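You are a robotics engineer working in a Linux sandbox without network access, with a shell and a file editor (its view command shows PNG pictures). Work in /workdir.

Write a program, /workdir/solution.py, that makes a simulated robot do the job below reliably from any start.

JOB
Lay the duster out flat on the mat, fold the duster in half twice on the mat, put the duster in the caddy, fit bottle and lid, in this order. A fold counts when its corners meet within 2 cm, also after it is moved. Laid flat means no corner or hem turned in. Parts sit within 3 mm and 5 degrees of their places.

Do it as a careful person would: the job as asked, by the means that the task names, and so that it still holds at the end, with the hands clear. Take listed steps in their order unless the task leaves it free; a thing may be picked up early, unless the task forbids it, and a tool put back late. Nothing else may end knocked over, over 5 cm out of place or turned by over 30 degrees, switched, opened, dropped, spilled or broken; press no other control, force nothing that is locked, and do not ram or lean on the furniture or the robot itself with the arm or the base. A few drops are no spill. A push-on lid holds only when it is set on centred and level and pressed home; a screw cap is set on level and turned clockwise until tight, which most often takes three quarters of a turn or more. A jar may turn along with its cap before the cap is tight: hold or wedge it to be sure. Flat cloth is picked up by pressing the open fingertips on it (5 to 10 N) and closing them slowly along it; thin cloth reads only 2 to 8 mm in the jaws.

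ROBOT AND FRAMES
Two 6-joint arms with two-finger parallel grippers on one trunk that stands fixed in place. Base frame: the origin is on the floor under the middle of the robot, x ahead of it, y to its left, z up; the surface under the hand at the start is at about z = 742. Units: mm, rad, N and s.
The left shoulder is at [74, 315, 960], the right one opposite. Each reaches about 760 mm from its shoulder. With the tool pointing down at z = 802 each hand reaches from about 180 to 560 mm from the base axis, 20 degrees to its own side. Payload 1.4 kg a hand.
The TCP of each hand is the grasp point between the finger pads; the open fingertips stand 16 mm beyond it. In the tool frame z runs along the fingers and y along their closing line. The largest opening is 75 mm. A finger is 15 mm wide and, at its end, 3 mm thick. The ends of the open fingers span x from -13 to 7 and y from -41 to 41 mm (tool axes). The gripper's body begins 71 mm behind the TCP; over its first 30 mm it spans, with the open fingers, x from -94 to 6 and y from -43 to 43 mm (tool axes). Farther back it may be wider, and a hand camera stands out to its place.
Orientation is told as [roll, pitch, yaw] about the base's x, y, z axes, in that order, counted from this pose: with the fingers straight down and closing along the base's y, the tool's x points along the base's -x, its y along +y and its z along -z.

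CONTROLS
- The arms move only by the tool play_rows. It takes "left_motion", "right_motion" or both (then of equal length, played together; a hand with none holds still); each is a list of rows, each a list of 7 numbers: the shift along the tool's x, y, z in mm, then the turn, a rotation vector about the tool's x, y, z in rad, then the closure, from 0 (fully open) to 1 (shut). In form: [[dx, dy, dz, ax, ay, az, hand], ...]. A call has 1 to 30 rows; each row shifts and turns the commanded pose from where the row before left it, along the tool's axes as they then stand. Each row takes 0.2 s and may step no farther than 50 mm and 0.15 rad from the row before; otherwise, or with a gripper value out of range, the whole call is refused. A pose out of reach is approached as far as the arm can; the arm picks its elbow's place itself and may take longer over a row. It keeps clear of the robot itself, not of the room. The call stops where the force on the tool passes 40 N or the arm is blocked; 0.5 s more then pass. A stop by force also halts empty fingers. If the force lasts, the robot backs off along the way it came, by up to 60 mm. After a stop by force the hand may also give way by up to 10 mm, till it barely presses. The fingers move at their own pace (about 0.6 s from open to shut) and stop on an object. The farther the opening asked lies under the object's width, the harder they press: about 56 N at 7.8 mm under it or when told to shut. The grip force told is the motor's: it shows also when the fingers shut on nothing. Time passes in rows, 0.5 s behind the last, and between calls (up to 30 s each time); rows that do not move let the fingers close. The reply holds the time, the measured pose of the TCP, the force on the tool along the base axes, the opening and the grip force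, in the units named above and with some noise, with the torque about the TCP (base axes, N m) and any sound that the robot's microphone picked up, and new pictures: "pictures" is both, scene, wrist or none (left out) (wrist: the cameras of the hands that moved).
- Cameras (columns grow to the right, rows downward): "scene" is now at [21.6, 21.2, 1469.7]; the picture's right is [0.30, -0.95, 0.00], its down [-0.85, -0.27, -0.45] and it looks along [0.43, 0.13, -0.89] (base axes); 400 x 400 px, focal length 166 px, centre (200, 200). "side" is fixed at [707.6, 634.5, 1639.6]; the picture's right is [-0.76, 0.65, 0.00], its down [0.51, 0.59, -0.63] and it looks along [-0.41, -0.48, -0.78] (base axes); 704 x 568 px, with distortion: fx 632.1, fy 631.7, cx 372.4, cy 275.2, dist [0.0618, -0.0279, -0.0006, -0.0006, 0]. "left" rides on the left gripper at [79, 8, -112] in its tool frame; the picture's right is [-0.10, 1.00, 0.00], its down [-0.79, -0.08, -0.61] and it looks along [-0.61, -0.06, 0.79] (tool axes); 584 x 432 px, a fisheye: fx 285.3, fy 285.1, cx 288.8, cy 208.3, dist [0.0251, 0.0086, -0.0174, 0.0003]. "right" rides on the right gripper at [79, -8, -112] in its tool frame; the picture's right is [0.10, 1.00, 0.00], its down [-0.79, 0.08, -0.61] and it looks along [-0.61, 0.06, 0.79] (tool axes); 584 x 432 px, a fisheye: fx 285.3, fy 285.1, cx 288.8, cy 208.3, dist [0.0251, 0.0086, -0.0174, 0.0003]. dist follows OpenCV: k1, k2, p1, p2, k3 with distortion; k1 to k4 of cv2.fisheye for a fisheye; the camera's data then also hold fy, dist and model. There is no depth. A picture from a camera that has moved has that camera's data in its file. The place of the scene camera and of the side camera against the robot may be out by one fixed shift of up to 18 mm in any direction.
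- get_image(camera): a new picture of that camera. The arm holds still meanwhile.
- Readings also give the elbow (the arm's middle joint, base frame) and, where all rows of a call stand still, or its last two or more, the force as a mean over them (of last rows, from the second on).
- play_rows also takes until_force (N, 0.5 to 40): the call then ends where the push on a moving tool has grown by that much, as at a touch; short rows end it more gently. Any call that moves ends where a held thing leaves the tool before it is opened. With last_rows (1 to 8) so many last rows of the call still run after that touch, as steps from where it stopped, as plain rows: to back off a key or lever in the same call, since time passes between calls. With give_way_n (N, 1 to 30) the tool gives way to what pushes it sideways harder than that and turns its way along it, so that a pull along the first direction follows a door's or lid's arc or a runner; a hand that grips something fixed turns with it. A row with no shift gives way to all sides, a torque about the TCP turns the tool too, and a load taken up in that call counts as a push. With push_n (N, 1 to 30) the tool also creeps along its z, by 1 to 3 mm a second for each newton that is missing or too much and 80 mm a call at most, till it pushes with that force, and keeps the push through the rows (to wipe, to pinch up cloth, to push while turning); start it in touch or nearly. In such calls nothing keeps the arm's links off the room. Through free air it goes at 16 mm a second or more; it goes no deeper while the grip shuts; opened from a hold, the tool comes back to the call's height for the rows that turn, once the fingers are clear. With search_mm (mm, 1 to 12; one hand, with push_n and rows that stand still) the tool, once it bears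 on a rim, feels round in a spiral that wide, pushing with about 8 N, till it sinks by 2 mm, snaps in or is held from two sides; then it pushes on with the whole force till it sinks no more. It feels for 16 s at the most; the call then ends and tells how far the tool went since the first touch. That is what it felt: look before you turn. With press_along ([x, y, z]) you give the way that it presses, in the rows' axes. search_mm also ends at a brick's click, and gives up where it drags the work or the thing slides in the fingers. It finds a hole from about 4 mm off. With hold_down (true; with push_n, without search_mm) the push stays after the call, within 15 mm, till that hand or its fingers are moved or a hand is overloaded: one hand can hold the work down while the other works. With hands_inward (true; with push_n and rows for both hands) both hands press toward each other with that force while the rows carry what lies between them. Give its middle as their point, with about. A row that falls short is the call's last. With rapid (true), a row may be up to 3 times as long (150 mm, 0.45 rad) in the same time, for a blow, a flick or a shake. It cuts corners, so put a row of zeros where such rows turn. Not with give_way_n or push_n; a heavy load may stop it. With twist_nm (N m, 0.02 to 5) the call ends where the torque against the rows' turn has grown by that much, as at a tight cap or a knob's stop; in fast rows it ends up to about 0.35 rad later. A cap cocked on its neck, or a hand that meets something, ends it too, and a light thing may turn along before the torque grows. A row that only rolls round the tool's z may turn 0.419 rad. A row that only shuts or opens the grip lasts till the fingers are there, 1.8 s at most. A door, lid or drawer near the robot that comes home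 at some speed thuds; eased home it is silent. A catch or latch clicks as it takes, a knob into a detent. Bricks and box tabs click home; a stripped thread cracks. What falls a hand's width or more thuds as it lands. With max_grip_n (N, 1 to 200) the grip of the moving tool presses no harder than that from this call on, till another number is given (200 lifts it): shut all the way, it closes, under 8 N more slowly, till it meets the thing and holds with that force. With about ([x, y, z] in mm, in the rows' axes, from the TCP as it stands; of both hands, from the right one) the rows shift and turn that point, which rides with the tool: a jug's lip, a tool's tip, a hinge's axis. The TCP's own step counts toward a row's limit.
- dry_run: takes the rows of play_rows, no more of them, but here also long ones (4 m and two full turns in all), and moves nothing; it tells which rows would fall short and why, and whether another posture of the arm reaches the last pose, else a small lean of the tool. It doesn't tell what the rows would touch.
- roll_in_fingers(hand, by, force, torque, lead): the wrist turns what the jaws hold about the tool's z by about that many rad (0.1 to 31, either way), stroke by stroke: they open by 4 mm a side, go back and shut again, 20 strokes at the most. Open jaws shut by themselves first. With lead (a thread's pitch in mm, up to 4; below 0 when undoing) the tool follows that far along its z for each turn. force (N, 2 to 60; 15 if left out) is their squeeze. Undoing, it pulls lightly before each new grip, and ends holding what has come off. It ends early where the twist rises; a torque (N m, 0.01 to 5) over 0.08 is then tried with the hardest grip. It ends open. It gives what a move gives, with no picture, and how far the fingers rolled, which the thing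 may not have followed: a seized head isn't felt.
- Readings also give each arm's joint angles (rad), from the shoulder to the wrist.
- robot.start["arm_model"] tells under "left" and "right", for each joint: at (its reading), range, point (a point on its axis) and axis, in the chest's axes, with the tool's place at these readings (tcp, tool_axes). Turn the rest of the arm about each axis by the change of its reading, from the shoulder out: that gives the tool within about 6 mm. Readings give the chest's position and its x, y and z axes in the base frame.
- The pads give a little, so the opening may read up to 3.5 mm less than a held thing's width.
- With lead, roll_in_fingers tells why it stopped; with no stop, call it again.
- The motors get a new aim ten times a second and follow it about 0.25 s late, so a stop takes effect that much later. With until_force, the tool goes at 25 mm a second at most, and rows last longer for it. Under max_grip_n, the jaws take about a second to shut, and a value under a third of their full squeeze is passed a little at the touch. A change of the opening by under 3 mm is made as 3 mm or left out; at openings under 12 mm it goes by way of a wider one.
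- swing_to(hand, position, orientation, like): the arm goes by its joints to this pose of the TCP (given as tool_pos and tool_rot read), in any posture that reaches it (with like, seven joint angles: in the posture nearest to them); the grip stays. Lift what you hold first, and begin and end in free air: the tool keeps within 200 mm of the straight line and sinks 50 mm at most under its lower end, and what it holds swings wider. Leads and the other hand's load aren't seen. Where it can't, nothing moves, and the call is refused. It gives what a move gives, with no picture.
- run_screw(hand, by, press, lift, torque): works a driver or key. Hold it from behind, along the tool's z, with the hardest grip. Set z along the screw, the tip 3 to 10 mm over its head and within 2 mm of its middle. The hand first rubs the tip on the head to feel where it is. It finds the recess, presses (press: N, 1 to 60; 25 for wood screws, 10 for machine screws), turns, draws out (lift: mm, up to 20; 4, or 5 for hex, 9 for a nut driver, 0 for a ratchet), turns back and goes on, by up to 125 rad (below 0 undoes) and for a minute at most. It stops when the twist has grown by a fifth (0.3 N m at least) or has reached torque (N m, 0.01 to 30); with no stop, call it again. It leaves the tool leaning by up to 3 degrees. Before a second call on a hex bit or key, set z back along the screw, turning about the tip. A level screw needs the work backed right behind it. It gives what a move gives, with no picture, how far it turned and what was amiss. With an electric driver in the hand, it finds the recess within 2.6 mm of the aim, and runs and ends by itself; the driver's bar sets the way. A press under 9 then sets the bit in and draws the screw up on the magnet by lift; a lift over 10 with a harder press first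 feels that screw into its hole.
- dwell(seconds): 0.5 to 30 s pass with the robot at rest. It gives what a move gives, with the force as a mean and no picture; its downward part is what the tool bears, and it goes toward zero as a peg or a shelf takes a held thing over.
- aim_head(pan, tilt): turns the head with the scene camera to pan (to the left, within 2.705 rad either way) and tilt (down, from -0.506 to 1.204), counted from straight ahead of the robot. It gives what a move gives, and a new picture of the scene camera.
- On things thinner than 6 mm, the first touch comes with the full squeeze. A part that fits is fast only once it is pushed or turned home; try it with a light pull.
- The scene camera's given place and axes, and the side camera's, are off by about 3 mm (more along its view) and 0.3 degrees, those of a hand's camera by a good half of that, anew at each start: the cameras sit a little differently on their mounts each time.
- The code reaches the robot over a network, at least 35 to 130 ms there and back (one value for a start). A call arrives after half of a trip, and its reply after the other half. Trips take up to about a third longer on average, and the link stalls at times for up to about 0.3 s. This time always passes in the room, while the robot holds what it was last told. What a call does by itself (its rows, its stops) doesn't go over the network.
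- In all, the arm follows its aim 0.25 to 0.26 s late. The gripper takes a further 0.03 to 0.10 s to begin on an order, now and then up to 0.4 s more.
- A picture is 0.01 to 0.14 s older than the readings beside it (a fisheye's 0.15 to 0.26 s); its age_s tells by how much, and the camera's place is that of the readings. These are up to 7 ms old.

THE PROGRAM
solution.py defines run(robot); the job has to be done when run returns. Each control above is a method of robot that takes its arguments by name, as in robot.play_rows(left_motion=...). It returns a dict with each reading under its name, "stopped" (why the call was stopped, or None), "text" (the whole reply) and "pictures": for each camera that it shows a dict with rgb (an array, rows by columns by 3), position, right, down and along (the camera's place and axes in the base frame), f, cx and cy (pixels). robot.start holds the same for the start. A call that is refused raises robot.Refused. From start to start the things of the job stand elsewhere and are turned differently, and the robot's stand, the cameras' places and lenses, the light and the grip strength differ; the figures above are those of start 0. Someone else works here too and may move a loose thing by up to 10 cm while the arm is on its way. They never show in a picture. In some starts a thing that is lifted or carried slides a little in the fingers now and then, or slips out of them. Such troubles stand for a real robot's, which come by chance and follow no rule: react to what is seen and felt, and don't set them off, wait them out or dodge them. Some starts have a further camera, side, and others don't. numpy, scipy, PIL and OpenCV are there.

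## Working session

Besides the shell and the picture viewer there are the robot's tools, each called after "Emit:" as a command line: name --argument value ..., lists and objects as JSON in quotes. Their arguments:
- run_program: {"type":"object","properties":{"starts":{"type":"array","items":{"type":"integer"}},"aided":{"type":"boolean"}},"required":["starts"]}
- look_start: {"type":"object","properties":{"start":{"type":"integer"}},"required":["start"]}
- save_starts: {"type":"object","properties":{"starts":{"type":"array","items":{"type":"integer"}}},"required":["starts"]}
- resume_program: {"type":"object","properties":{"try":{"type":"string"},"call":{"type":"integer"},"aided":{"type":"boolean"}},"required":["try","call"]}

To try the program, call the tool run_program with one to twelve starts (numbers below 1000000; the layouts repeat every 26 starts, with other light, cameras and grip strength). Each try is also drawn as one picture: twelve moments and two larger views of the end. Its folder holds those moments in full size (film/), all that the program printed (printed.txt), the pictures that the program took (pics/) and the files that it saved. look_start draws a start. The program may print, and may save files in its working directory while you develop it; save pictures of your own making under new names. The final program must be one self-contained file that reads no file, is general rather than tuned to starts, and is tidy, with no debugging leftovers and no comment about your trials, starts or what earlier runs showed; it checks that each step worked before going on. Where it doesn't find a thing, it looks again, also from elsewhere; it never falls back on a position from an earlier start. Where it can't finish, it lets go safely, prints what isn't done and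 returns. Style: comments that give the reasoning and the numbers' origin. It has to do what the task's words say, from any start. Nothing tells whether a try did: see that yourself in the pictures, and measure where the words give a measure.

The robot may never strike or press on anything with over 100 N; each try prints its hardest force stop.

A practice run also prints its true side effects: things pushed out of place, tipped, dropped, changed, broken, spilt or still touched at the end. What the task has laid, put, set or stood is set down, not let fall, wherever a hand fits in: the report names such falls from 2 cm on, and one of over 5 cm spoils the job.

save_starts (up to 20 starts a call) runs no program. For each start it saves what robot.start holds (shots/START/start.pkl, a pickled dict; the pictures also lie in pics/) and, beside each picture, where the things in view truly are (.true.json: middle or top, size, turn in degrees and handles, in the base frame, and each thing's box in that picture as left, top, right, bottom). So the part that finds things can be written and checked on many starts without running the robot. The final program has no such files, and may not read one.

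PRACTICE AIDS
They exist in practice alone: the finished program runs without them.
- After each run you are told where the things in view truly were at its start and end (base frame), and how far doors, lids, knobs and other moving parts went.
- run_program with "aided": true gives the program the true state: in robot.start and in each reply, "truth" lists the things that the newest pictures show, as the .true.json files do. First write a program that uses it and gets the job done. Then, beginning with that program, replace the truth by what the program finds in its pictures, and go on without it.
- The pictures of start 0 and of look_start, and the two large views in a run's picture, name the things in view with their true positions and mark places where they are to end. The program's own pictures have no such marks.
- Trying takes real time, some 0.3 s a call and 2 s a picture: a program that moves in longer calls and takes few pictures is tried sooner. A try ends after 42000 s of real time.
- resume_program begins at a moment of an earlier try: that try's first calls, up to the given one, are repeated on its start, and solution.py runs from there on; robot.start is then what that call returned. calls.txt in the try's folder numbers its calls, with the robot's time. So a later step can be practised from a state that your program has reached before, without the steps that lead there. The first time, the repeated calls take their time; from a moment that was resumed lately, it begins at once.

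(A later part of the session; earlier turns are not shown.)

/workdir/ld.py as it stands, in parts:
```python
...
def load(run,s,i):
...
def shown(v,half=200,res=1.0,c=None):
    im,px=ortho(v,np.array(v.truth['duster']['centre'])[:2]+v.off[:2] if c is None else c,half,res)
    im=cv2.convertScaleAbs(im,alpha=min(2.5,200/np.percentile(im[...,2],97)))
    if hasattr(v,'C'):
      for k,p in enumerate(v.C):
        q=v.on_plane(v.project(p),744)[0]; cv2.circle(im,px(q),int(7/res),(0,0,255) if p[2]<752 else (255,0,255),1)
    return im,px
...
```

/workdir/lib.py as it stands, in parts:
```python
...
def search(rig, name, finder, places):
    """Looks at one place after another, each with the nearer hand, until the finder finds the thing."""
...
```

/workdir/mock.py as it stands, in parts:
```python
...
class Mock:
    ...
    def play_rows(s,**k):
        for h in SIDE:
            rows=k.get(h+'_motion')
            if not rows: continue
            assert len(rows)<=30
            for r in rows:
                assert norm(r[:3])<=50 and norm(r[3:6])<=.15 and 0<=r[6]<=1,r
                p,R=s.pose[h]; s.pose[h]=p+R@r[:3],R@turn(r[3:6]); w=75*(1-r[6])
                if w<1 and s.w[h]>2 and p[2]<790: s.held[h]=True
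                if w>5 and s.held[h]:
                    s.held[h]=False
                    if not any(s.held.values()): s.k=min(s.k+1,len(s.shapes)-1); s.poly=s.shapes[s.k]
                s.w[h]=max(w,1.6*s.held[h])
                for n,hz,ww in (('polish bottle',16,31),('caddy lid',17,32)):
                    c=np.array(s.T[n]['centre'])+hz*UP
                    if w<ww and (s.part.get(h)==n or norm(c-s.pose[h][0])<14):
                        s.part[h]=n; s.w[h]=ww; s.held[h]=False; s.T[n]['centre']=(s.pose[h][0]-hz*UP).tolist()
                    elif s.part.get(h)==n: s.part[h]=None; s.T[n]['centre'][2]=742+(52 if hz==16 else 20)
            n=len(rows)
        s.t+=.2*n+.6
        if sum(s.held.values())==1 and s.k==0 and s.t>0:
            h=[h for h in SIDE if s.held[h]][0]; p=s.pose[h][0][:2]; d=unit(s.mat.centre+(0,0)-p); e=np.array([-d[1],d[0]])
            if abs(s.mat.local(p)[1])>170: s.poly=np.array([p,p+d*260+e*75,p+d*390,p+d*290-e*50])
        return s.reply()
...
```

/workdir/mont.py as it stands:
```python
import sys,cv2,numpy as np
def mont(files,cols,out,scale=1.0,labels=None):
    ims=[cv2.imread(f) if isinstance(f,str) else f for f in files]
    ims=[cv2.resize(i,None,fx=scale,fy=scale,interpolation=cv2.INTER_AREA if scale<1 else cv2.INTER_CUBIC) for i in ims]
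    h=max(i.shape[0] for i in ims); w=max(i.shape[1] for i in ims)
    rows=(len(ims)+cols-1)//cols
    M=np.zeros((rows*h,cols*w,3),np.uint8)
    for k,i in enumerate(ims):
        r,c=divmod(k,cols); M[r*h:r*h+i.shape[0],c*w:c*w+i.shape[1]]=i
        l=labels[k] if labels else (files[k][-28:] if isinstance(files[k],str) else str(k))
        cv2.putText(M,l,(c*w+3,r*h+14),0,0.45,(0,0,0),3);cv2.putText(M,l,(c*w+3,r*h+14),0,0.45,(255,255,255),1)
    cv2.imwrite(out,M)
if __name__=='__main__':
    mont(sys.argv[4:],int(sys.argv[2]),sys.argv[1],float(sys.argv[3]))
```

```bash
cd /workdir && for s in 8 9 11 12 13 15 21 22; do echo "== $s"; grep -v ' view \|^ \[\|in hand\| well \|shut\|stock\|DONE\|not found' runs/010_start$s/dev.txt | sed 's/TRUE polish bottle/B/; s/caddy lid/L/; s/\.00//g; s/PINCH right Corner \[[^]]*\]/P/' | cut -c1-150 | awk '{k=$0; sub(/^\[[^]]*\]/,"",k); if(k!=p) print; p=k}' | head -34; done
```

```text
== 8
[28 59s] P q 0.18 angle 2.21 own 1 4.24 bite 48 draw 24 cost 0.74 yaw 64 pitch 0.40 shift [ 0.8 -0.5  0. ] err [ 1.  -1.6  2.5] F [-4.  -2.5  7.9]
[30 63s] lifted [2.4]
[44 97s] picked bottle left [6.5 1.4 0. ] 28.80 pitch 0.75
[62 136s] picked bottle right [-0.4  0.3  0. ] 30 pitch 0
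[63 139s] STOPPED stopped in row 5 (right hand): the held thing left the tool; the commanded pose is now the measured one | 
[64 143s] FAILED the bottle slipped out of the jaws
[78 170s] picked bottle right [-1.5  1.8  0. ] 29.50 pitch 0.05
[84 182s] over [ 3.5  0.4 17.8] shy 3
[85 187s] eased [ -6.3  -0.3 -11.8] [-2.6  0.2  1.3]
[86 190s] pressed [-3.3 -1.4 -0.3] [ 4.3  0.4 10.5] 29.50
[88 191s]   B [126.   1.] [746.0, 851.0] -15 1 L [ 35. 726.] [740.0, 780.0] 166 0 caddy [412.0, -295.0, 767.0] -90
[92 195s] home 0.59 0.02
[92 195s]   B [126.   0.] [744.0, 848.0] -15 0 L [ 35. 726.] [740.0, 780.0] 166 0 caddy [412.0, -295.0, 767.0] -90
[102 212s] picked lid left [-0.2 -0.1  0. ] 32.20 pitch 0
[124 258s] picked lid right [-0.5  0.3  0. ] 32.60 pitch 0.05
[130 269s] over [ 2.8 -0.4 14.8] shy 5
[131 273s] eased [-0.6  1.4 -7.7] [3.6 1.6 5.6]
[132 275s] pressed [-1.   0.7 -1.4] [ 3.2  2.6 18.3] 32.60
[134 276s]   B [126.   0.] [744.0, 848.0] -15 0 L [0. 0.] [787.0, 827.0] 90 0 caddy [412.0, -295.0, 767.0] -90
[138 280s] home [0.1 0.  0.3] [0.2 0. ]
[138 280s]   B [126.   0.] [744.0, 848.0] -15 0 L [0. 0.] [787.0, 827.0] 90 0 caddy [412.0, -295.0, 767.0] -90
== 9
[29 61s] P q 0.15 angle 1.93 own 0 71.75 bite 40 draw -20 cost 1.24 yaw 64 pitch 0.80 shift [-1.2  0.5  0. ] err [ 2.  -0.5  8. ] F [0.  0.1 9.7]
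[30 62s] STOPPED stopped in row 4 (right hand): the held thing left the tool; the commanded pose is now the measured one | 
[32 66s] lifted [2.0]
[46 99s] picked bottle left [-1.2  0.4  0. ] 28.80 pitch 0.85
[64 134s] picked bottle right [0.5 0.3 0. ] 29.60 pitch 0.55
[65 137s] STOPPED stopped in row 6 (right hand): the held thing left the tool; the commanded pose is now the measured one | 
[66 141s] FAILED the bottle slipped out of the jaws
[81 169s] picked bottle right [-0.5  2.5  0. ] 29.60 pitch 0.55
[87 179s] over [-1.3 -0.6 12.4] shy 0
[88 182s] eased [-3.4 -0.9 -1.6] [2.  0.3 7. ]
[89 182s]   B [122.  -1.] [772.0, 879.0] 85 4 L [-45. 662.] [740.0, 782.0] -143 0 caddy [514.0, -195.0, 767.0] -90
[95 189s] over [-0.1 -0.  14.4] shy 3
[96 194s] eased [-0.7 -1.4 -4. ] [-6.3 -1.   3.2]
[97 194s]   B [125.   1.] [771.0, 876.0] 85 1 L [-45. 662.] [740.0, 782.0] -143 0 caddy [514.0, -195.0, 767.0] -90
[103 202s] over [-1.5  0.  13.2] shy 3
[104 207s] eased [-1.3 -1.2 -3.6] [-2.9 -0.4  4. ]
[105 207s]   B [124.   0.] [771.0, 876.0] 84 1 L [-45. 662.] [740.0, 782.0] -143 0 caddy [514.0, -195.0, 767.0] -90
[111 214s] over [-0.9 -0.9 10.8] shy 0
[112 217s] eased [-5.3 -0.5 -1.8] [ 1.2 -0.9  6.7]
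[113 217s]   B [119.  -2.] [773.0, 879.0] 84 2 L [-45. 662.] [740.0, 782.0] -143 0 caddy [514.0, -195.0, 767.0] -90
[132 258s] picked bottle right [-0.2 -0.8  0. ] 29.60 pitch 0.55
[137 266s] over [-0.  -0.2 14. ] shy 0
[138 269s] eased [-4.5 -1.3 -1.1] [-5.  -1.4  5.4]
[139 269s]   B [122.  -2.] [773.0, 878.0] 84 3 L [-45. 662.] [740.0, 782.0] -143 0 caddy [514.0, -195.0, 767.0] -90
[145 277s] over [-1.8 -0.8 13.5] shy 3
[146 282s] eased [-14.8  -1.9 -14.6] [-7.1 -1.1  2.5]
[147 285s] pressed [-2.1 -0.5 -0.4] [ 1.8  0.8 10.6] 29.60
[149 286s]   B [125.   1.] [744.0, 849.0] 84 2 L [-45. 662.] [740.0, 782.0] -143 0 caddy [514.0, -195.0, 767.0] -90
[153 290s] home 0.46 0
[153 290s]   B [127.   0.] [744.0, 848.0] 83 0 L [-45. 662.] [740.0, 782.0] -143 0 caddy [514.0, -195.0, 767.0] -90
[163 307s] picked lid left [ 1.8 -1.   0. ] 32 pitch 0
[185 350s] picked lid right [-0.3 -0.2  0. ] 32.80 pitch 0.50
[191 360s] over [-3.   1.4 10.7] shy 0
[192 363s] eased [-6.9  0.2 -1.7] [-0.4 -0.8  8.3]
== 11
[26 56s] P q 0.04 angle 2.52 own 0 63.34 bite 48 draw -24 cost 0.48 yaw 53 pitch 0.60 shift [22.   3.9  0. ] err [-1.6  0.7  8.5] F [-3.3 -2.3  9.5]
[28 60s] lifted [6.6]
[42 102s] picked bottle left [3.1 0.6 0. ] 29.70 pitch 1.10
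[61 140s] picked bottle right [ 0.3 -0.4  0. ] 30.10 pitch 0.50
[67 150s] over [ 1.8  0.  15.2] shy 3
[68 156s] eased [-15.8  -0.4 -19.2] [-2.   0.6  1.1]
[69 158s] pressed [-14.1  -0.9  -0.4] [-1.1  0.4 10.6] 30.10
[71 160s]   B [127.   0.] [744.0, 849.0] 88 1 L [ 15. 688.] [740.0, 780.0] -14 0 caddy [501.0, -245.0, 767.0] -90
[75 164s] home 0.16 0
[81 177s] FAILED the bottle is no longer where it was
[170 372s] GAVE UP the bottle is not fitted
[170 372s]   B [127.  -1.] [744.0, 848.0] 88 0 L [ 15. 688.] [740.0, 780.0] -14 0 caddy [501.0, -245.0, 767.0] -90
[179 385s] picked lid left [ 0.3 -0.6  0. ] 32.90 pitch 0
[204 439s] picked lid right [ 0.2 -0.1  0. ] 32.50 pitch 0.35
[210 449s] over [ 3.3  0.7 15.8] shy 5
[211 453s] eased [-1.8  3.1 -3.6] [ 4.5 -1.8  7.8]
[212 455s] pressed [-4.8  1.6  0.9] [ 3.9 -0.3 22. ] 32.50
[214 456s]   B [127.   0.] [744.0, 848.0] 89 0 L [-2.  1.] [787.0, 835.0] 0 2 caddy [502.0, -245.0, 767.0] -90
[218 460s] home [-2.7  1.6  4.1] [2.3 0. ]
[363 794s] GAVE UP the lid is not fitted
[363 794s]   B [127.   0.] [744.0, 848.0] 89 0 L [-2.  1.] [787.0, 835.0] 0 2 caddy [502.0, -245.0, 767.0] -90
== 12
[26 56s] P q 0.16 angle 1.92 own 1 43.64 bite 40 draw 20 cost 0.43 yaw 35 pitch 0.35 shift [-12.5  -0.2   0. ] err [-0.5 -2.9  1.3] F [-3.4 -2.2  8.3]
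[28 59s] lifted [1.8]
[42 94s] picked bottle left [-12.9  -2.4   0. ] 29.70 pitch 1
[60 132s] picked bottle right [1.1 0.7 0. ] 30.10 pitch 0.35
[66 141s] over [ 3.   0.8 15.4] shy 0
[67 144s] eased [-3.8 -1.3 -1.2] [0.3 0.2 6.6]
[68 144s]   B [121.  -2.] [773.0, 878.0] -175 2 L [-19. 753.] [740.0, 780.0] -118 0 caddy [464.0, -195.0, 767.0] -90
[74 152s] over [-0.6  0.5 15.1] shy 3
[75 157s] eased [-0.2  0.2 -4. ] [-0.1  0.2  4.1]
[76 157s]   B [126.   0.] [771.0, 876.0] -176 2 L [-19. 753.] [740.0, 780.0] -118 0 caddy [464.0, -195.0, 767.0] -90
[82 165s] over [-2.   0.2 12.5] shy 3
[83 170s] eased [-6.4 -1.9 -1.8] [-0.2  0.1  6.7]
[84 170s]   B [120.  -2.] [773.0, 878.0] -176 2 L [-19. 753.] [740.0, 780.0] -118 0 caddy [464.0, -195.0, 767.0] -90
[90 177s] over [ 1.6 -1.5 13.8] shy 0
[91 180s] eased [-3.5 -2.9 -1.8] [1.8 1.1 7.3]
[92 180s]   B [124.  -2.] [773.0, 878.0] -176 2 L [-19. 753.] [740.0, 780.0] -118 0 caddy [464.0, -195.0, 767.0] -90
[109 215s] picked bottle right [-0.3 -0.4  0. ] 29.70 pitch 0.35
[115 224s] over [-0.5 -0.8 12.8] shy 0
[116 227s] eased [-4.4 -0.4 -1.8] [ 0.8 -0.   6.4]
[117 227s]   B [123.  -1.] [773.0, 878.0] -176 3 L [-19. 753.] [740.0, 780.0] -118 0 caddy [464.0, -195.0, 767.0] -90
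[123 234s] over [-1.5  0.2 13.7] shy 3
[124 240s] eased [-7.5 -1.2 -1.8] [-3.4 -0.2  5.5]
[125 240s]   B [119.  -1.] [773.0, 878.0] -176 3 L [-19. 753.] [740.0, 780.0] -118 0 caddy [464.0, -195.0, 767.0] -90
[131 248s] over [-1.3  1.5 14.6] shy 3
[132 253s] eased [-12.6  -2.3 -18.3] [-5.3 -0.5  0.5]
[133 256s] pressed [-10.9  -1.3  -0.9] [-1.2  0.6  9.9] 29.70
[135 257s]   B [127.  -1.] [744.0, 848.0] -177 0 L [-10. 753.] [740.0, 780.0] -118 0 caddy [455.0, -195.0, 767.0] -90
[139 261s] home 0.41 0.01
[139 261s]   B [127.  -1.] [744.0, 848.0] -177 0 L [-10. 753.] [740.0, 780.0] -118 0 caddy [455.0, -195.0, 767.0] -90
[148 276s] picked lid left [ 0.4 -0.8  0. ] 32.50 pitch 0
[168 316s] picked lid right [-0.3  0.1  0. ] 32.90 pitch 0.40
[173 325s] over [ 0.5 -0.2 13.9] shy 0
[174 328s] eased [-6.8  0.5 -2.7] [ 0.7 -1.8  8. ]
[175 330s] pressed [-10.1  -0.2   1.5] [ 1.1 -1.  23.1] 32.90
== 13
[27 54s] P q 0.67 angle 1.70 own 3 40.80 bite 44 draw 22 cost 0 yaw 140 pitch -0 shift [0. 0. 0.] err [-0.4  0.4  1.8] F [3.6 4.  7.6]
[29 58s] lifted [1.8]
[43 92s] picked bottle left [-2.2 -0.7  0. ] 30.60 pitch 0.35
[61 127s] picked bottle right [-0.2 -0.4  0. ] 29.90 pitch 0.25
[67 138s] over [-2.8  0.4 14.3] shy 3
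[68 142s] eased [-10.4   0.7 -16.1] [-1.7 -0.6  1.4]
[69 145s] pressed [-7.5  1.4 -0.3] [-1.4 -0.9  9.5] 29.90
[71 146s]   B [127.  -1.] [744.0, 849.0] 9 2 L [-26. 644.] [740.0, 782.0] -157 1 caddy [457.0, -345.0, 767.0] -90
[75 150s] home 0.44 0
[75 150s]   B [127.   1.] [744.0, 848.0] 9 0 L [-26. 644.] [740.0, 782.0] -157 1 caddy [457.0, -345.0, 767.0] -90
[85 167s] picked lid left [ 0.3 -0.1  0. ] 32.70 pitch 0
[103 201s] picked lid right [-0.8 -0.   0. ] 32.90 pitch 0
[109 212s] over [-0.6  0.5  9.8] shy 5
[110 215s] eased [ 0.5 -0.1 -8.5] [ 3.  -0.3  6. ]
[111 217s] pressed [ 0.3  0.5 -2.2] [ 2.1  0.8 19.9] 32.90
[113 218s]   B [127.   0.] [744.0, 848.0] 9 0 L [1. 0.] [787.0, 827.0] -180 0 caddy [458.0, -344.0, 767.0] -90
[117 222s] home [0.5 1.  0.2] [0.2 0.2]
[117 222s]   B [127.   0.] [744.0, 848.0] 9 0 L [1. 0.] [787.0, 827.0] -180 0 caddy [458.0, -344.0, 767.0] -90
== 15
[26 56s] P q 0.82 angle 1.60 own 3 38 bite 40 draw -20 cost 0.44 yaw 82 pitch 0.55 shift [ 0.2 -0.3  0. ] err [ 1.3 -1.2  6.4] F [ 0.5 -0.3  8.8]
[28 60s] lifted [3.0]
[42 90s] picked bottle left [0.  0.1 0. ] 30 pitch 0.05
[60 124s] picked bottle right [ 0.3 -0.4  0. ] 30 pitch 0.35
[66 133s] over [-2.5 -0.3 11.4] shy 0
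[67 136s] eased [-3.7 -0.6 -1.1] [-1.  -0.3  6.2]
[68 136s]   B [123.   0.] [773.0, 878.0] -179 2 L [ 21. 736.] [740.0, 780.0] 84 0 caddy [464.0, -245.0, 767.0] -90
[74 144s] over [-2.3 -0.1 12.4] shy 3
[75 149s] eased [-0.3 -0.1 -3.5] [-6.1 -0.5  3.2]
[76 149s]   B [125.   1.] [771.0, 876.0] -179 1 L [ 21. 736.] [740.0, 780.0] 84 0 caddy [464.0, -245.0, 767.0] -90
[82 157s] over [-0.8  0.2 14.7] shy 3
[83 163s] eased [-7.3 -1.1 -1.1] [-9.6 -0.3  4.8]
[84 163s]   B [119.   0.] [773.0, 878.0] -179 2 L [ 21. 736.] [740.0, 780.0] 84 0 caddy [464.0, -245.0, 767.0] -90
[90 170s] over [ 0.3  0.4 12.7] shy 0
[91 172s] eased [-5.5 -0.6 -0.9] [-0.4 -0.4  5.9]
[92 172s]   B [121.   0.] [773.0, 878.0] -180 2 L [ 21. 736.] [740.0, 780.0] 84 0 caddy [464.0, -245.0, 767.0] -90
[111 213s] picked bottle right [-0.8 -0.8  0. ] 30 pitch 0.35
[115 220s] over [-0.2  0.2 14. ] shy 0
[116 223s] eased [-5.3 -0.4 -0.9] [-1.3 -0.5  6.4]
[117 223s]   B [122.   0.] [773.0, 878.0] 176 2 L [ 21. 736.] [740.0, 780.0] 84 0 caddy [464.0, -245.0, 767.0] -90
[123 231s] over [ 1.7  2.7 15.3] shy 3
[124 236s] eased [-8.2  1.5 -0.9] [-7.9 -0.4  4.9]
[125 236s]   B [118.   3.] [773.0, 879.0] 176 2 L [ 21. 736.] [740.0, 780.0] 84 0 caddy [464.0, -245.0, 767.0] -90
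[131 244s] over [ 0.6  1.1 14.1] shy 3
[132 249s] eased [-7.2  0.2 -0.9] [-1.4  0.4  5.9]
[133 249s]   B [119.   1.] [773.0, 878.0] 176 2 L [ 21. 736.] [740.0, 780.0] 84 0 caddy [464.0, -245.0, 767.0] -90
[139 256s] over [-8.8 -1.7  4.3] shy 0
[140 259s] eased [-6.6 -0.5 -1.1] [7.9 0.6 9.3]
[141 259s]   B [120.   0.] [773.0, 878.0] 176 2 L [ 21. 736.] [740.0, 780.0] 84 0 caddy [464.0, -245.0, 767.0] -90
[158 289s] picked bottle right [ 0.3 -0.7  0. ] 29.40 pitch 0.35
[164 298s] over [-2.4 -1.5 11.5] shy 0
[165 301s] eased [ 0.3 -1.6 -1.3] [5.3 0.1 6.8]
[166 301s]   B [127.  -1.] [771.0, 878.0] 170 6 L [ 21. 736.] [740.0, 780.0] 84 0 caddy [464.0, -245.0, 767.0] -90
[172 310s] over [ 2.4  0.  14.4] shy 3
== 21
[26 56s] P q 0.10 angle 2.22 own 0 66.05 bite 40 draw -20 cost 0.80 yaw 65 pitch 0.25 shift [-1.2  0.7  0. ] err [-0.4 -1.3  6.1] F [-0.2 -1.2 10.5]
[28 60s] lifted [2.9]
[42 90s] picked bottle left [-0.3 -0.6  0. ] 30 pitch 0.65
[60 129s] picked bottle right [-0.2 -0.4  0. ] 29.10 pitch 0.10
[66 137s] over [-5.2 -0.4  9.3] shy 0
[67 140s] eased [ -0.9   0.9 -11.3] [1.2 0.1 2.1]
[68 142s] pressed [-1.   0.  -0.5] [ 6.9  1.4 11.9] 29.10
[70 144s]   B [125.  -1.] [744.0, 849.0] -12 1 L [ -7. 657.] [740.0, 780.0] -89 0 caddy [414.0, -195.0, 767.0] -90
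[74 148s] home 0.59 0.02
[74 148s]   B [125.   0.] [744.0, 848.0] -12 0 L [ -7. 657.] [740.0, 780.0] -89 0 caddy [414.0, -195.0, 767.0] -90
[84 165s] picked lid left [-1.6 -0.1  0. ] 0 pitch 0
[87 169s] FAILED the jaws missed the lid
[99 187s] picked lid left [-0.6 -0.7  0. ] 32.50 pitch 0
[250 508s] GAVE UP the lid is not fitted
[250 508s]   B [125.   0.] [744.0, 848.0] -12 0 L [ 10. 297.] [742.0, 782.0] 180 0 caddy [414.0, -195.0, 767.0] -90
== 22
[29 62s] P q 0.45 angle 1.61 own 3 23.34 bite 44 draw 22 cost 0 yaw 138 pitch -0 shift [0. 0. 0.] err [1.9 2.4 5.7] F [-1.4 -0.4  8.7]
[31 66s] lifted [2.0]
[45 101s] picked bottle left [ 4.5 -0.9  0. ] 29.50 pitch 0.80
[63 138s] picked bottle right [-1.  -0.6  0. ] 30 pitch 0.10
[69 150s] over [-1.2  0.6 13.1] shy 3
[70 155s] eased [ -5.9   1.2 -11.7] [-0.7 -0.1  1.7]
[71 157s] pressed [-2.7  0.3  1.4] [-0.2 -0.2 10.8] 30
[73 159s]   B [127.   0.] [745.0, 849.0] -179 1 L [-13. 659.] [740.0, 780.0] -84 0 caddy [411.0, -395.0, 767.0] -90
[77 163s] home 0.57 0.01
[77 163s]   B [126.   1.] [744.0, 848.0] -179 0 L [-13. 659.] [740.0, 780.0] -84 0 caddy [411.0, -395.0, 767.0] -90
[87 181s] picked lid left [-0.  -0.1  0. ] 33 pitch 0
[169 381s] picked lid right [0.  0.3 0. ] 31.80 pitch 0.10
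[176 394s] over [ 0.7  0.  13.1] shy 5
[177 398s] eased [ 1.7 -0.  -7.9] [ 3.4 -0.9  5.1]
[178 399s] pressed [ 0.2  0.2 -1.1] [ 3.9  0.1 21.5] 31.80
[180 401s]   B [126.   1.] [744.0, 848.0] -179 0 L [0. 1.] [787.0, 827.0] -180 0 caddy [411.0, -395.0, 767.0] -90
[184 405s] home [ 0.2 -0.5  0.1] [0.4 0.1]
[184 405s]   B [126.   1.] [744.0, 848.0] -179 0 L [0. 0.] [787.0, 827.0] -180 0 caddy [411.0, -395.0, 767.0] -90
```

```bash
cd /workdir; grep ' view ' runs/010_start0/dev.txt | head -16 | cut -c1-190; ls runs/010_start0; sed -n '60,66p' runs/010_start8/calls.txt | cut -c1-300
```

```text
[4 10s] view 0 look_at left 366 [ 4.3 -6.2 -2.4  2.4 -0.3 -4.7] [[461, 108, 743], [478, 26, 743], [466, 182, 780], [530, 202, 743]] 0.20
[5 10s] view 1 look_at right 347 [ 2.8 -3.8 -0.1  0.9 -0.1 -0.7] [[461, 108, 743], [478, 26, 743], [466, 182, 780], [530, 202, 743]] 0.20
[7 16s] view 2 look_at left 395 [ 1.6 -0.7 -0.8 -0.1 -0.  -0.2] [[461, 108, 743], [478, 26, 743], [466, 182, 780], [530, 202, 743]] 0.20
[8 16s] view 3 look_at right 234 [-3.1 -3.4 -1.   0.4 -0.   0. ] [[461, 108, 743], [478, 26, 743], [466, 182, 780], [530, 202, 743]] 0.20
[11 25s] view 4 look_at left 213 [-0.7 -0.5  0.3  0.   0.1 -0.1] [[461, 108, 743], [478, 26, 743], [466, 182, 780], [530, 202, 743]] 0.20
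[13 28s] view 5 look_at left 212 [-0.3  0.3  0.2  0.1  0.  -0. ] [[461, 108, 743], [478, 26, 743], [466, 182, 780], [530, 202, 743]] 0.20
[16 35s] view 6 look_at right 179 [ 0.1  2.4  2.6  0.1 -0.1  0.1] [[461, 108, 743], [478, 26, 743], [466, 182, 780], [530, 202, 743]] 0.20
[18 42s] view 7 look_at left 226 [ 1.4  0.8 -0.3 -0.  -0.   0.1] [[461, 108, 743], [478, 26, 743], [466, 182, 780], [530, 202, 743]] 0.20
[19 42s] view 8 look_at right 234 [ 1.3 -0.6  1.7  0.1 -0.2 -0.1] [[461, 108, 743], [478, 26, 743], [466, 182, 780], [530, 202, 743]] 0.20
[22 52s] view 9 pinch right 248 [-0.7 -0.8 -1.1 -0.   0.   0. ] [[461, 108, 743], [478, 26, 743], [466, 182, 780], [530, 202, 743]] 0.20
[30 62s] view 10 pinch right 253 [-0.4  0.3  0.6  0.1 -0.1  0.1] [[460, 108, 743], [461, 14, 751], [493, 176, 780], [530, 202, 743]] 0.22
[38 73s] view 11 pinch right 250 [-0.5  0.2 -0.1  0.   0.   0.1] [[464, 108, 743], [440, 11, 743], [505, 164, 774], [530, 202, 743]] 0.22
[40 75s] view 12 pinch right 249 [ 0.1 -0.3  0.   0.   0.  -0.1] [[464, 108, 743], [440, 11, 743], [505, 164, 774], [530, 202, 743]] 0.22
[51 101s] view 13 scene   [[322, -461, 751], [226, -463, 745], [286, -484, 741], [271, -540, 670]] 0.23
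[53 105s] view 14 look_at left 187 [ 0.3  0.7 -0.6  0.1  0.   0. ] [[322, -461, 751], [226, -463, 745], [286, -484, 741], [271, -540, 670]] 0.23
[55 109s] view 15 pick left 0 [0. 0. 0. 0. 0. 0.] [[322, -461, 751], [226, -463, 745], [286, -484, 741], [271, -540, 670]] 0.23
calls.txt
dev.txt
film
film.png
pics
printed.txt
solution.py
views
60 133.7 s play_rows
61 134.8 s play_rows
62 136.4 s play_rows
63 138.9 s play_rows
64 142.6 s play_rows
65 144.3 s play_rows
66 145.3 s play_rows
```

```bash
cd /workdir && python3 - <<'E'
from ld import *
ims=[];labs=[]
for i in (7,9,10,11):
    v=load('010',0,i); im,px=shown(v,110,0.5,np.array([465,50.])); ims.append(im); labs.append(str(i))
for i in (9,10,11,12):
    v=load('010',0,i); ims.append(cv2.resize(v.rgb[:,70:510,::-1],(440,440))); labs.append(str(i))
mont(ims,4,'v/a.png',1.0,labs)
E
```

```text
(no output)
```

View /workdir/v/a.png

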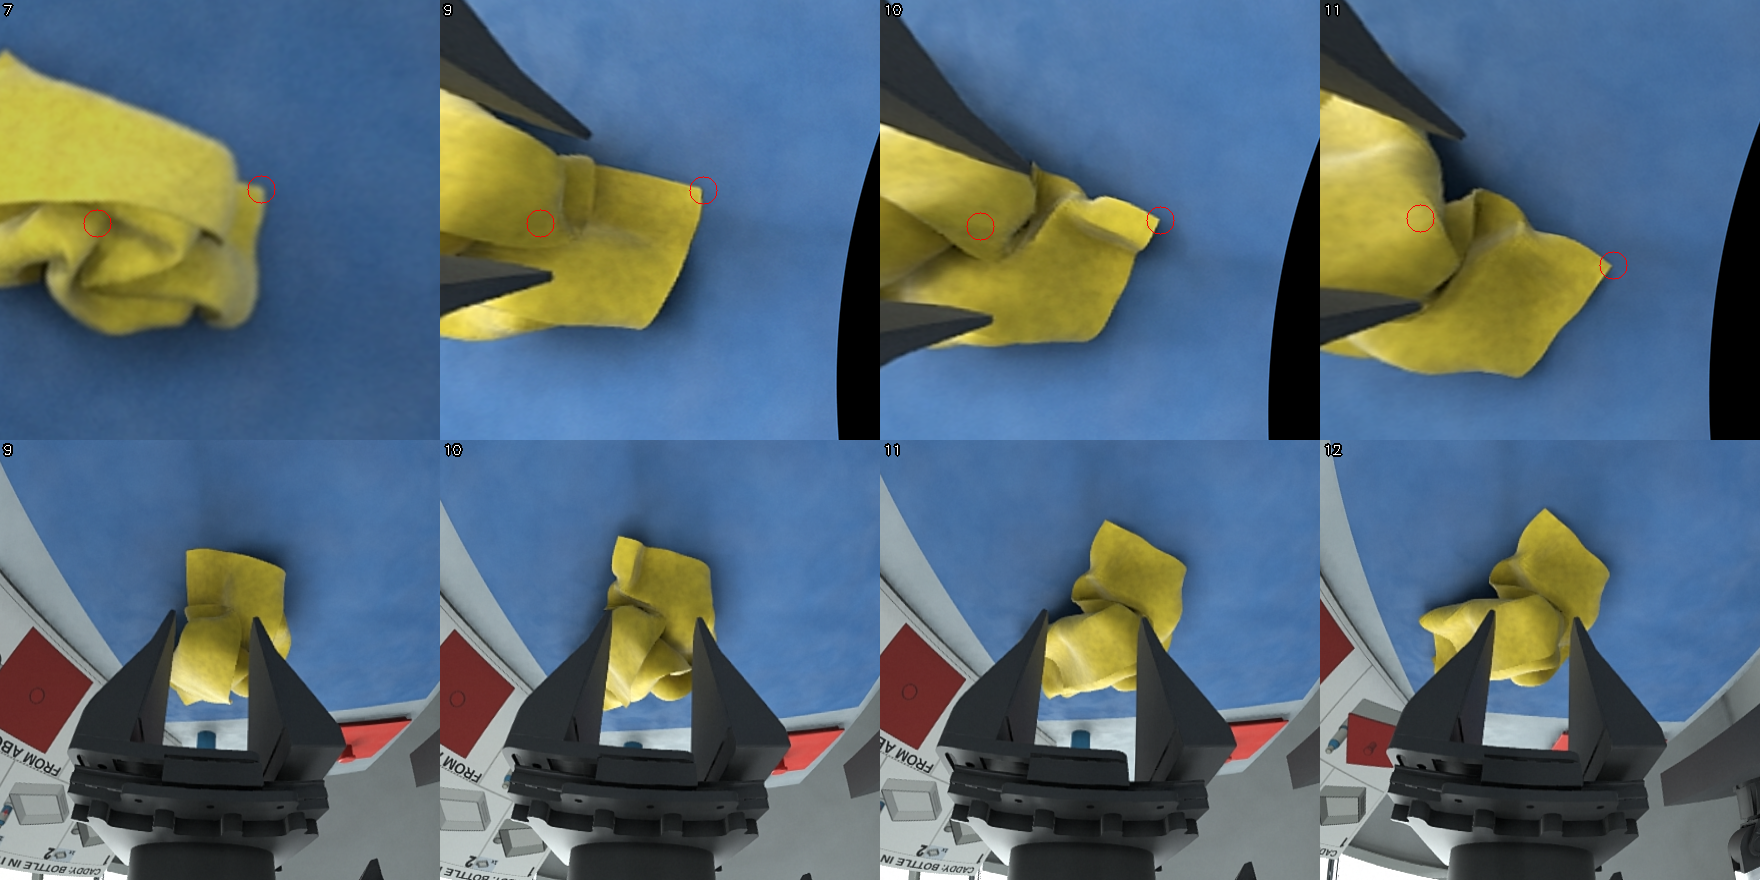

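```bash
cd /workdir && python3 - <<'E'
from ld import *
import re
ims=[];labs=[]
last=None;L=[]
for l in open('runs/009_start2/dev.txt'):
    m=re.search(r'view (\d+) look_at',l)
    if m: last=int(m[1])
    if 'ROUND' in l: L.append(last)
for i in L[1:3]:
    v=load('009',2,i); ims.append(cv2.convertScaleAbs(v.rgb[:,:,::-1],alpha=1.6)); labs.append(str(i))
for n in ('scene','side'):
    im=cv2.imread(f'shots/3/pics/000_{n}.png')
    if im is not None: ims.append(im); labs.append(n)
mont(ims,2,'v/a.png',1.4,labs)
E
```

```text
(no output)
```

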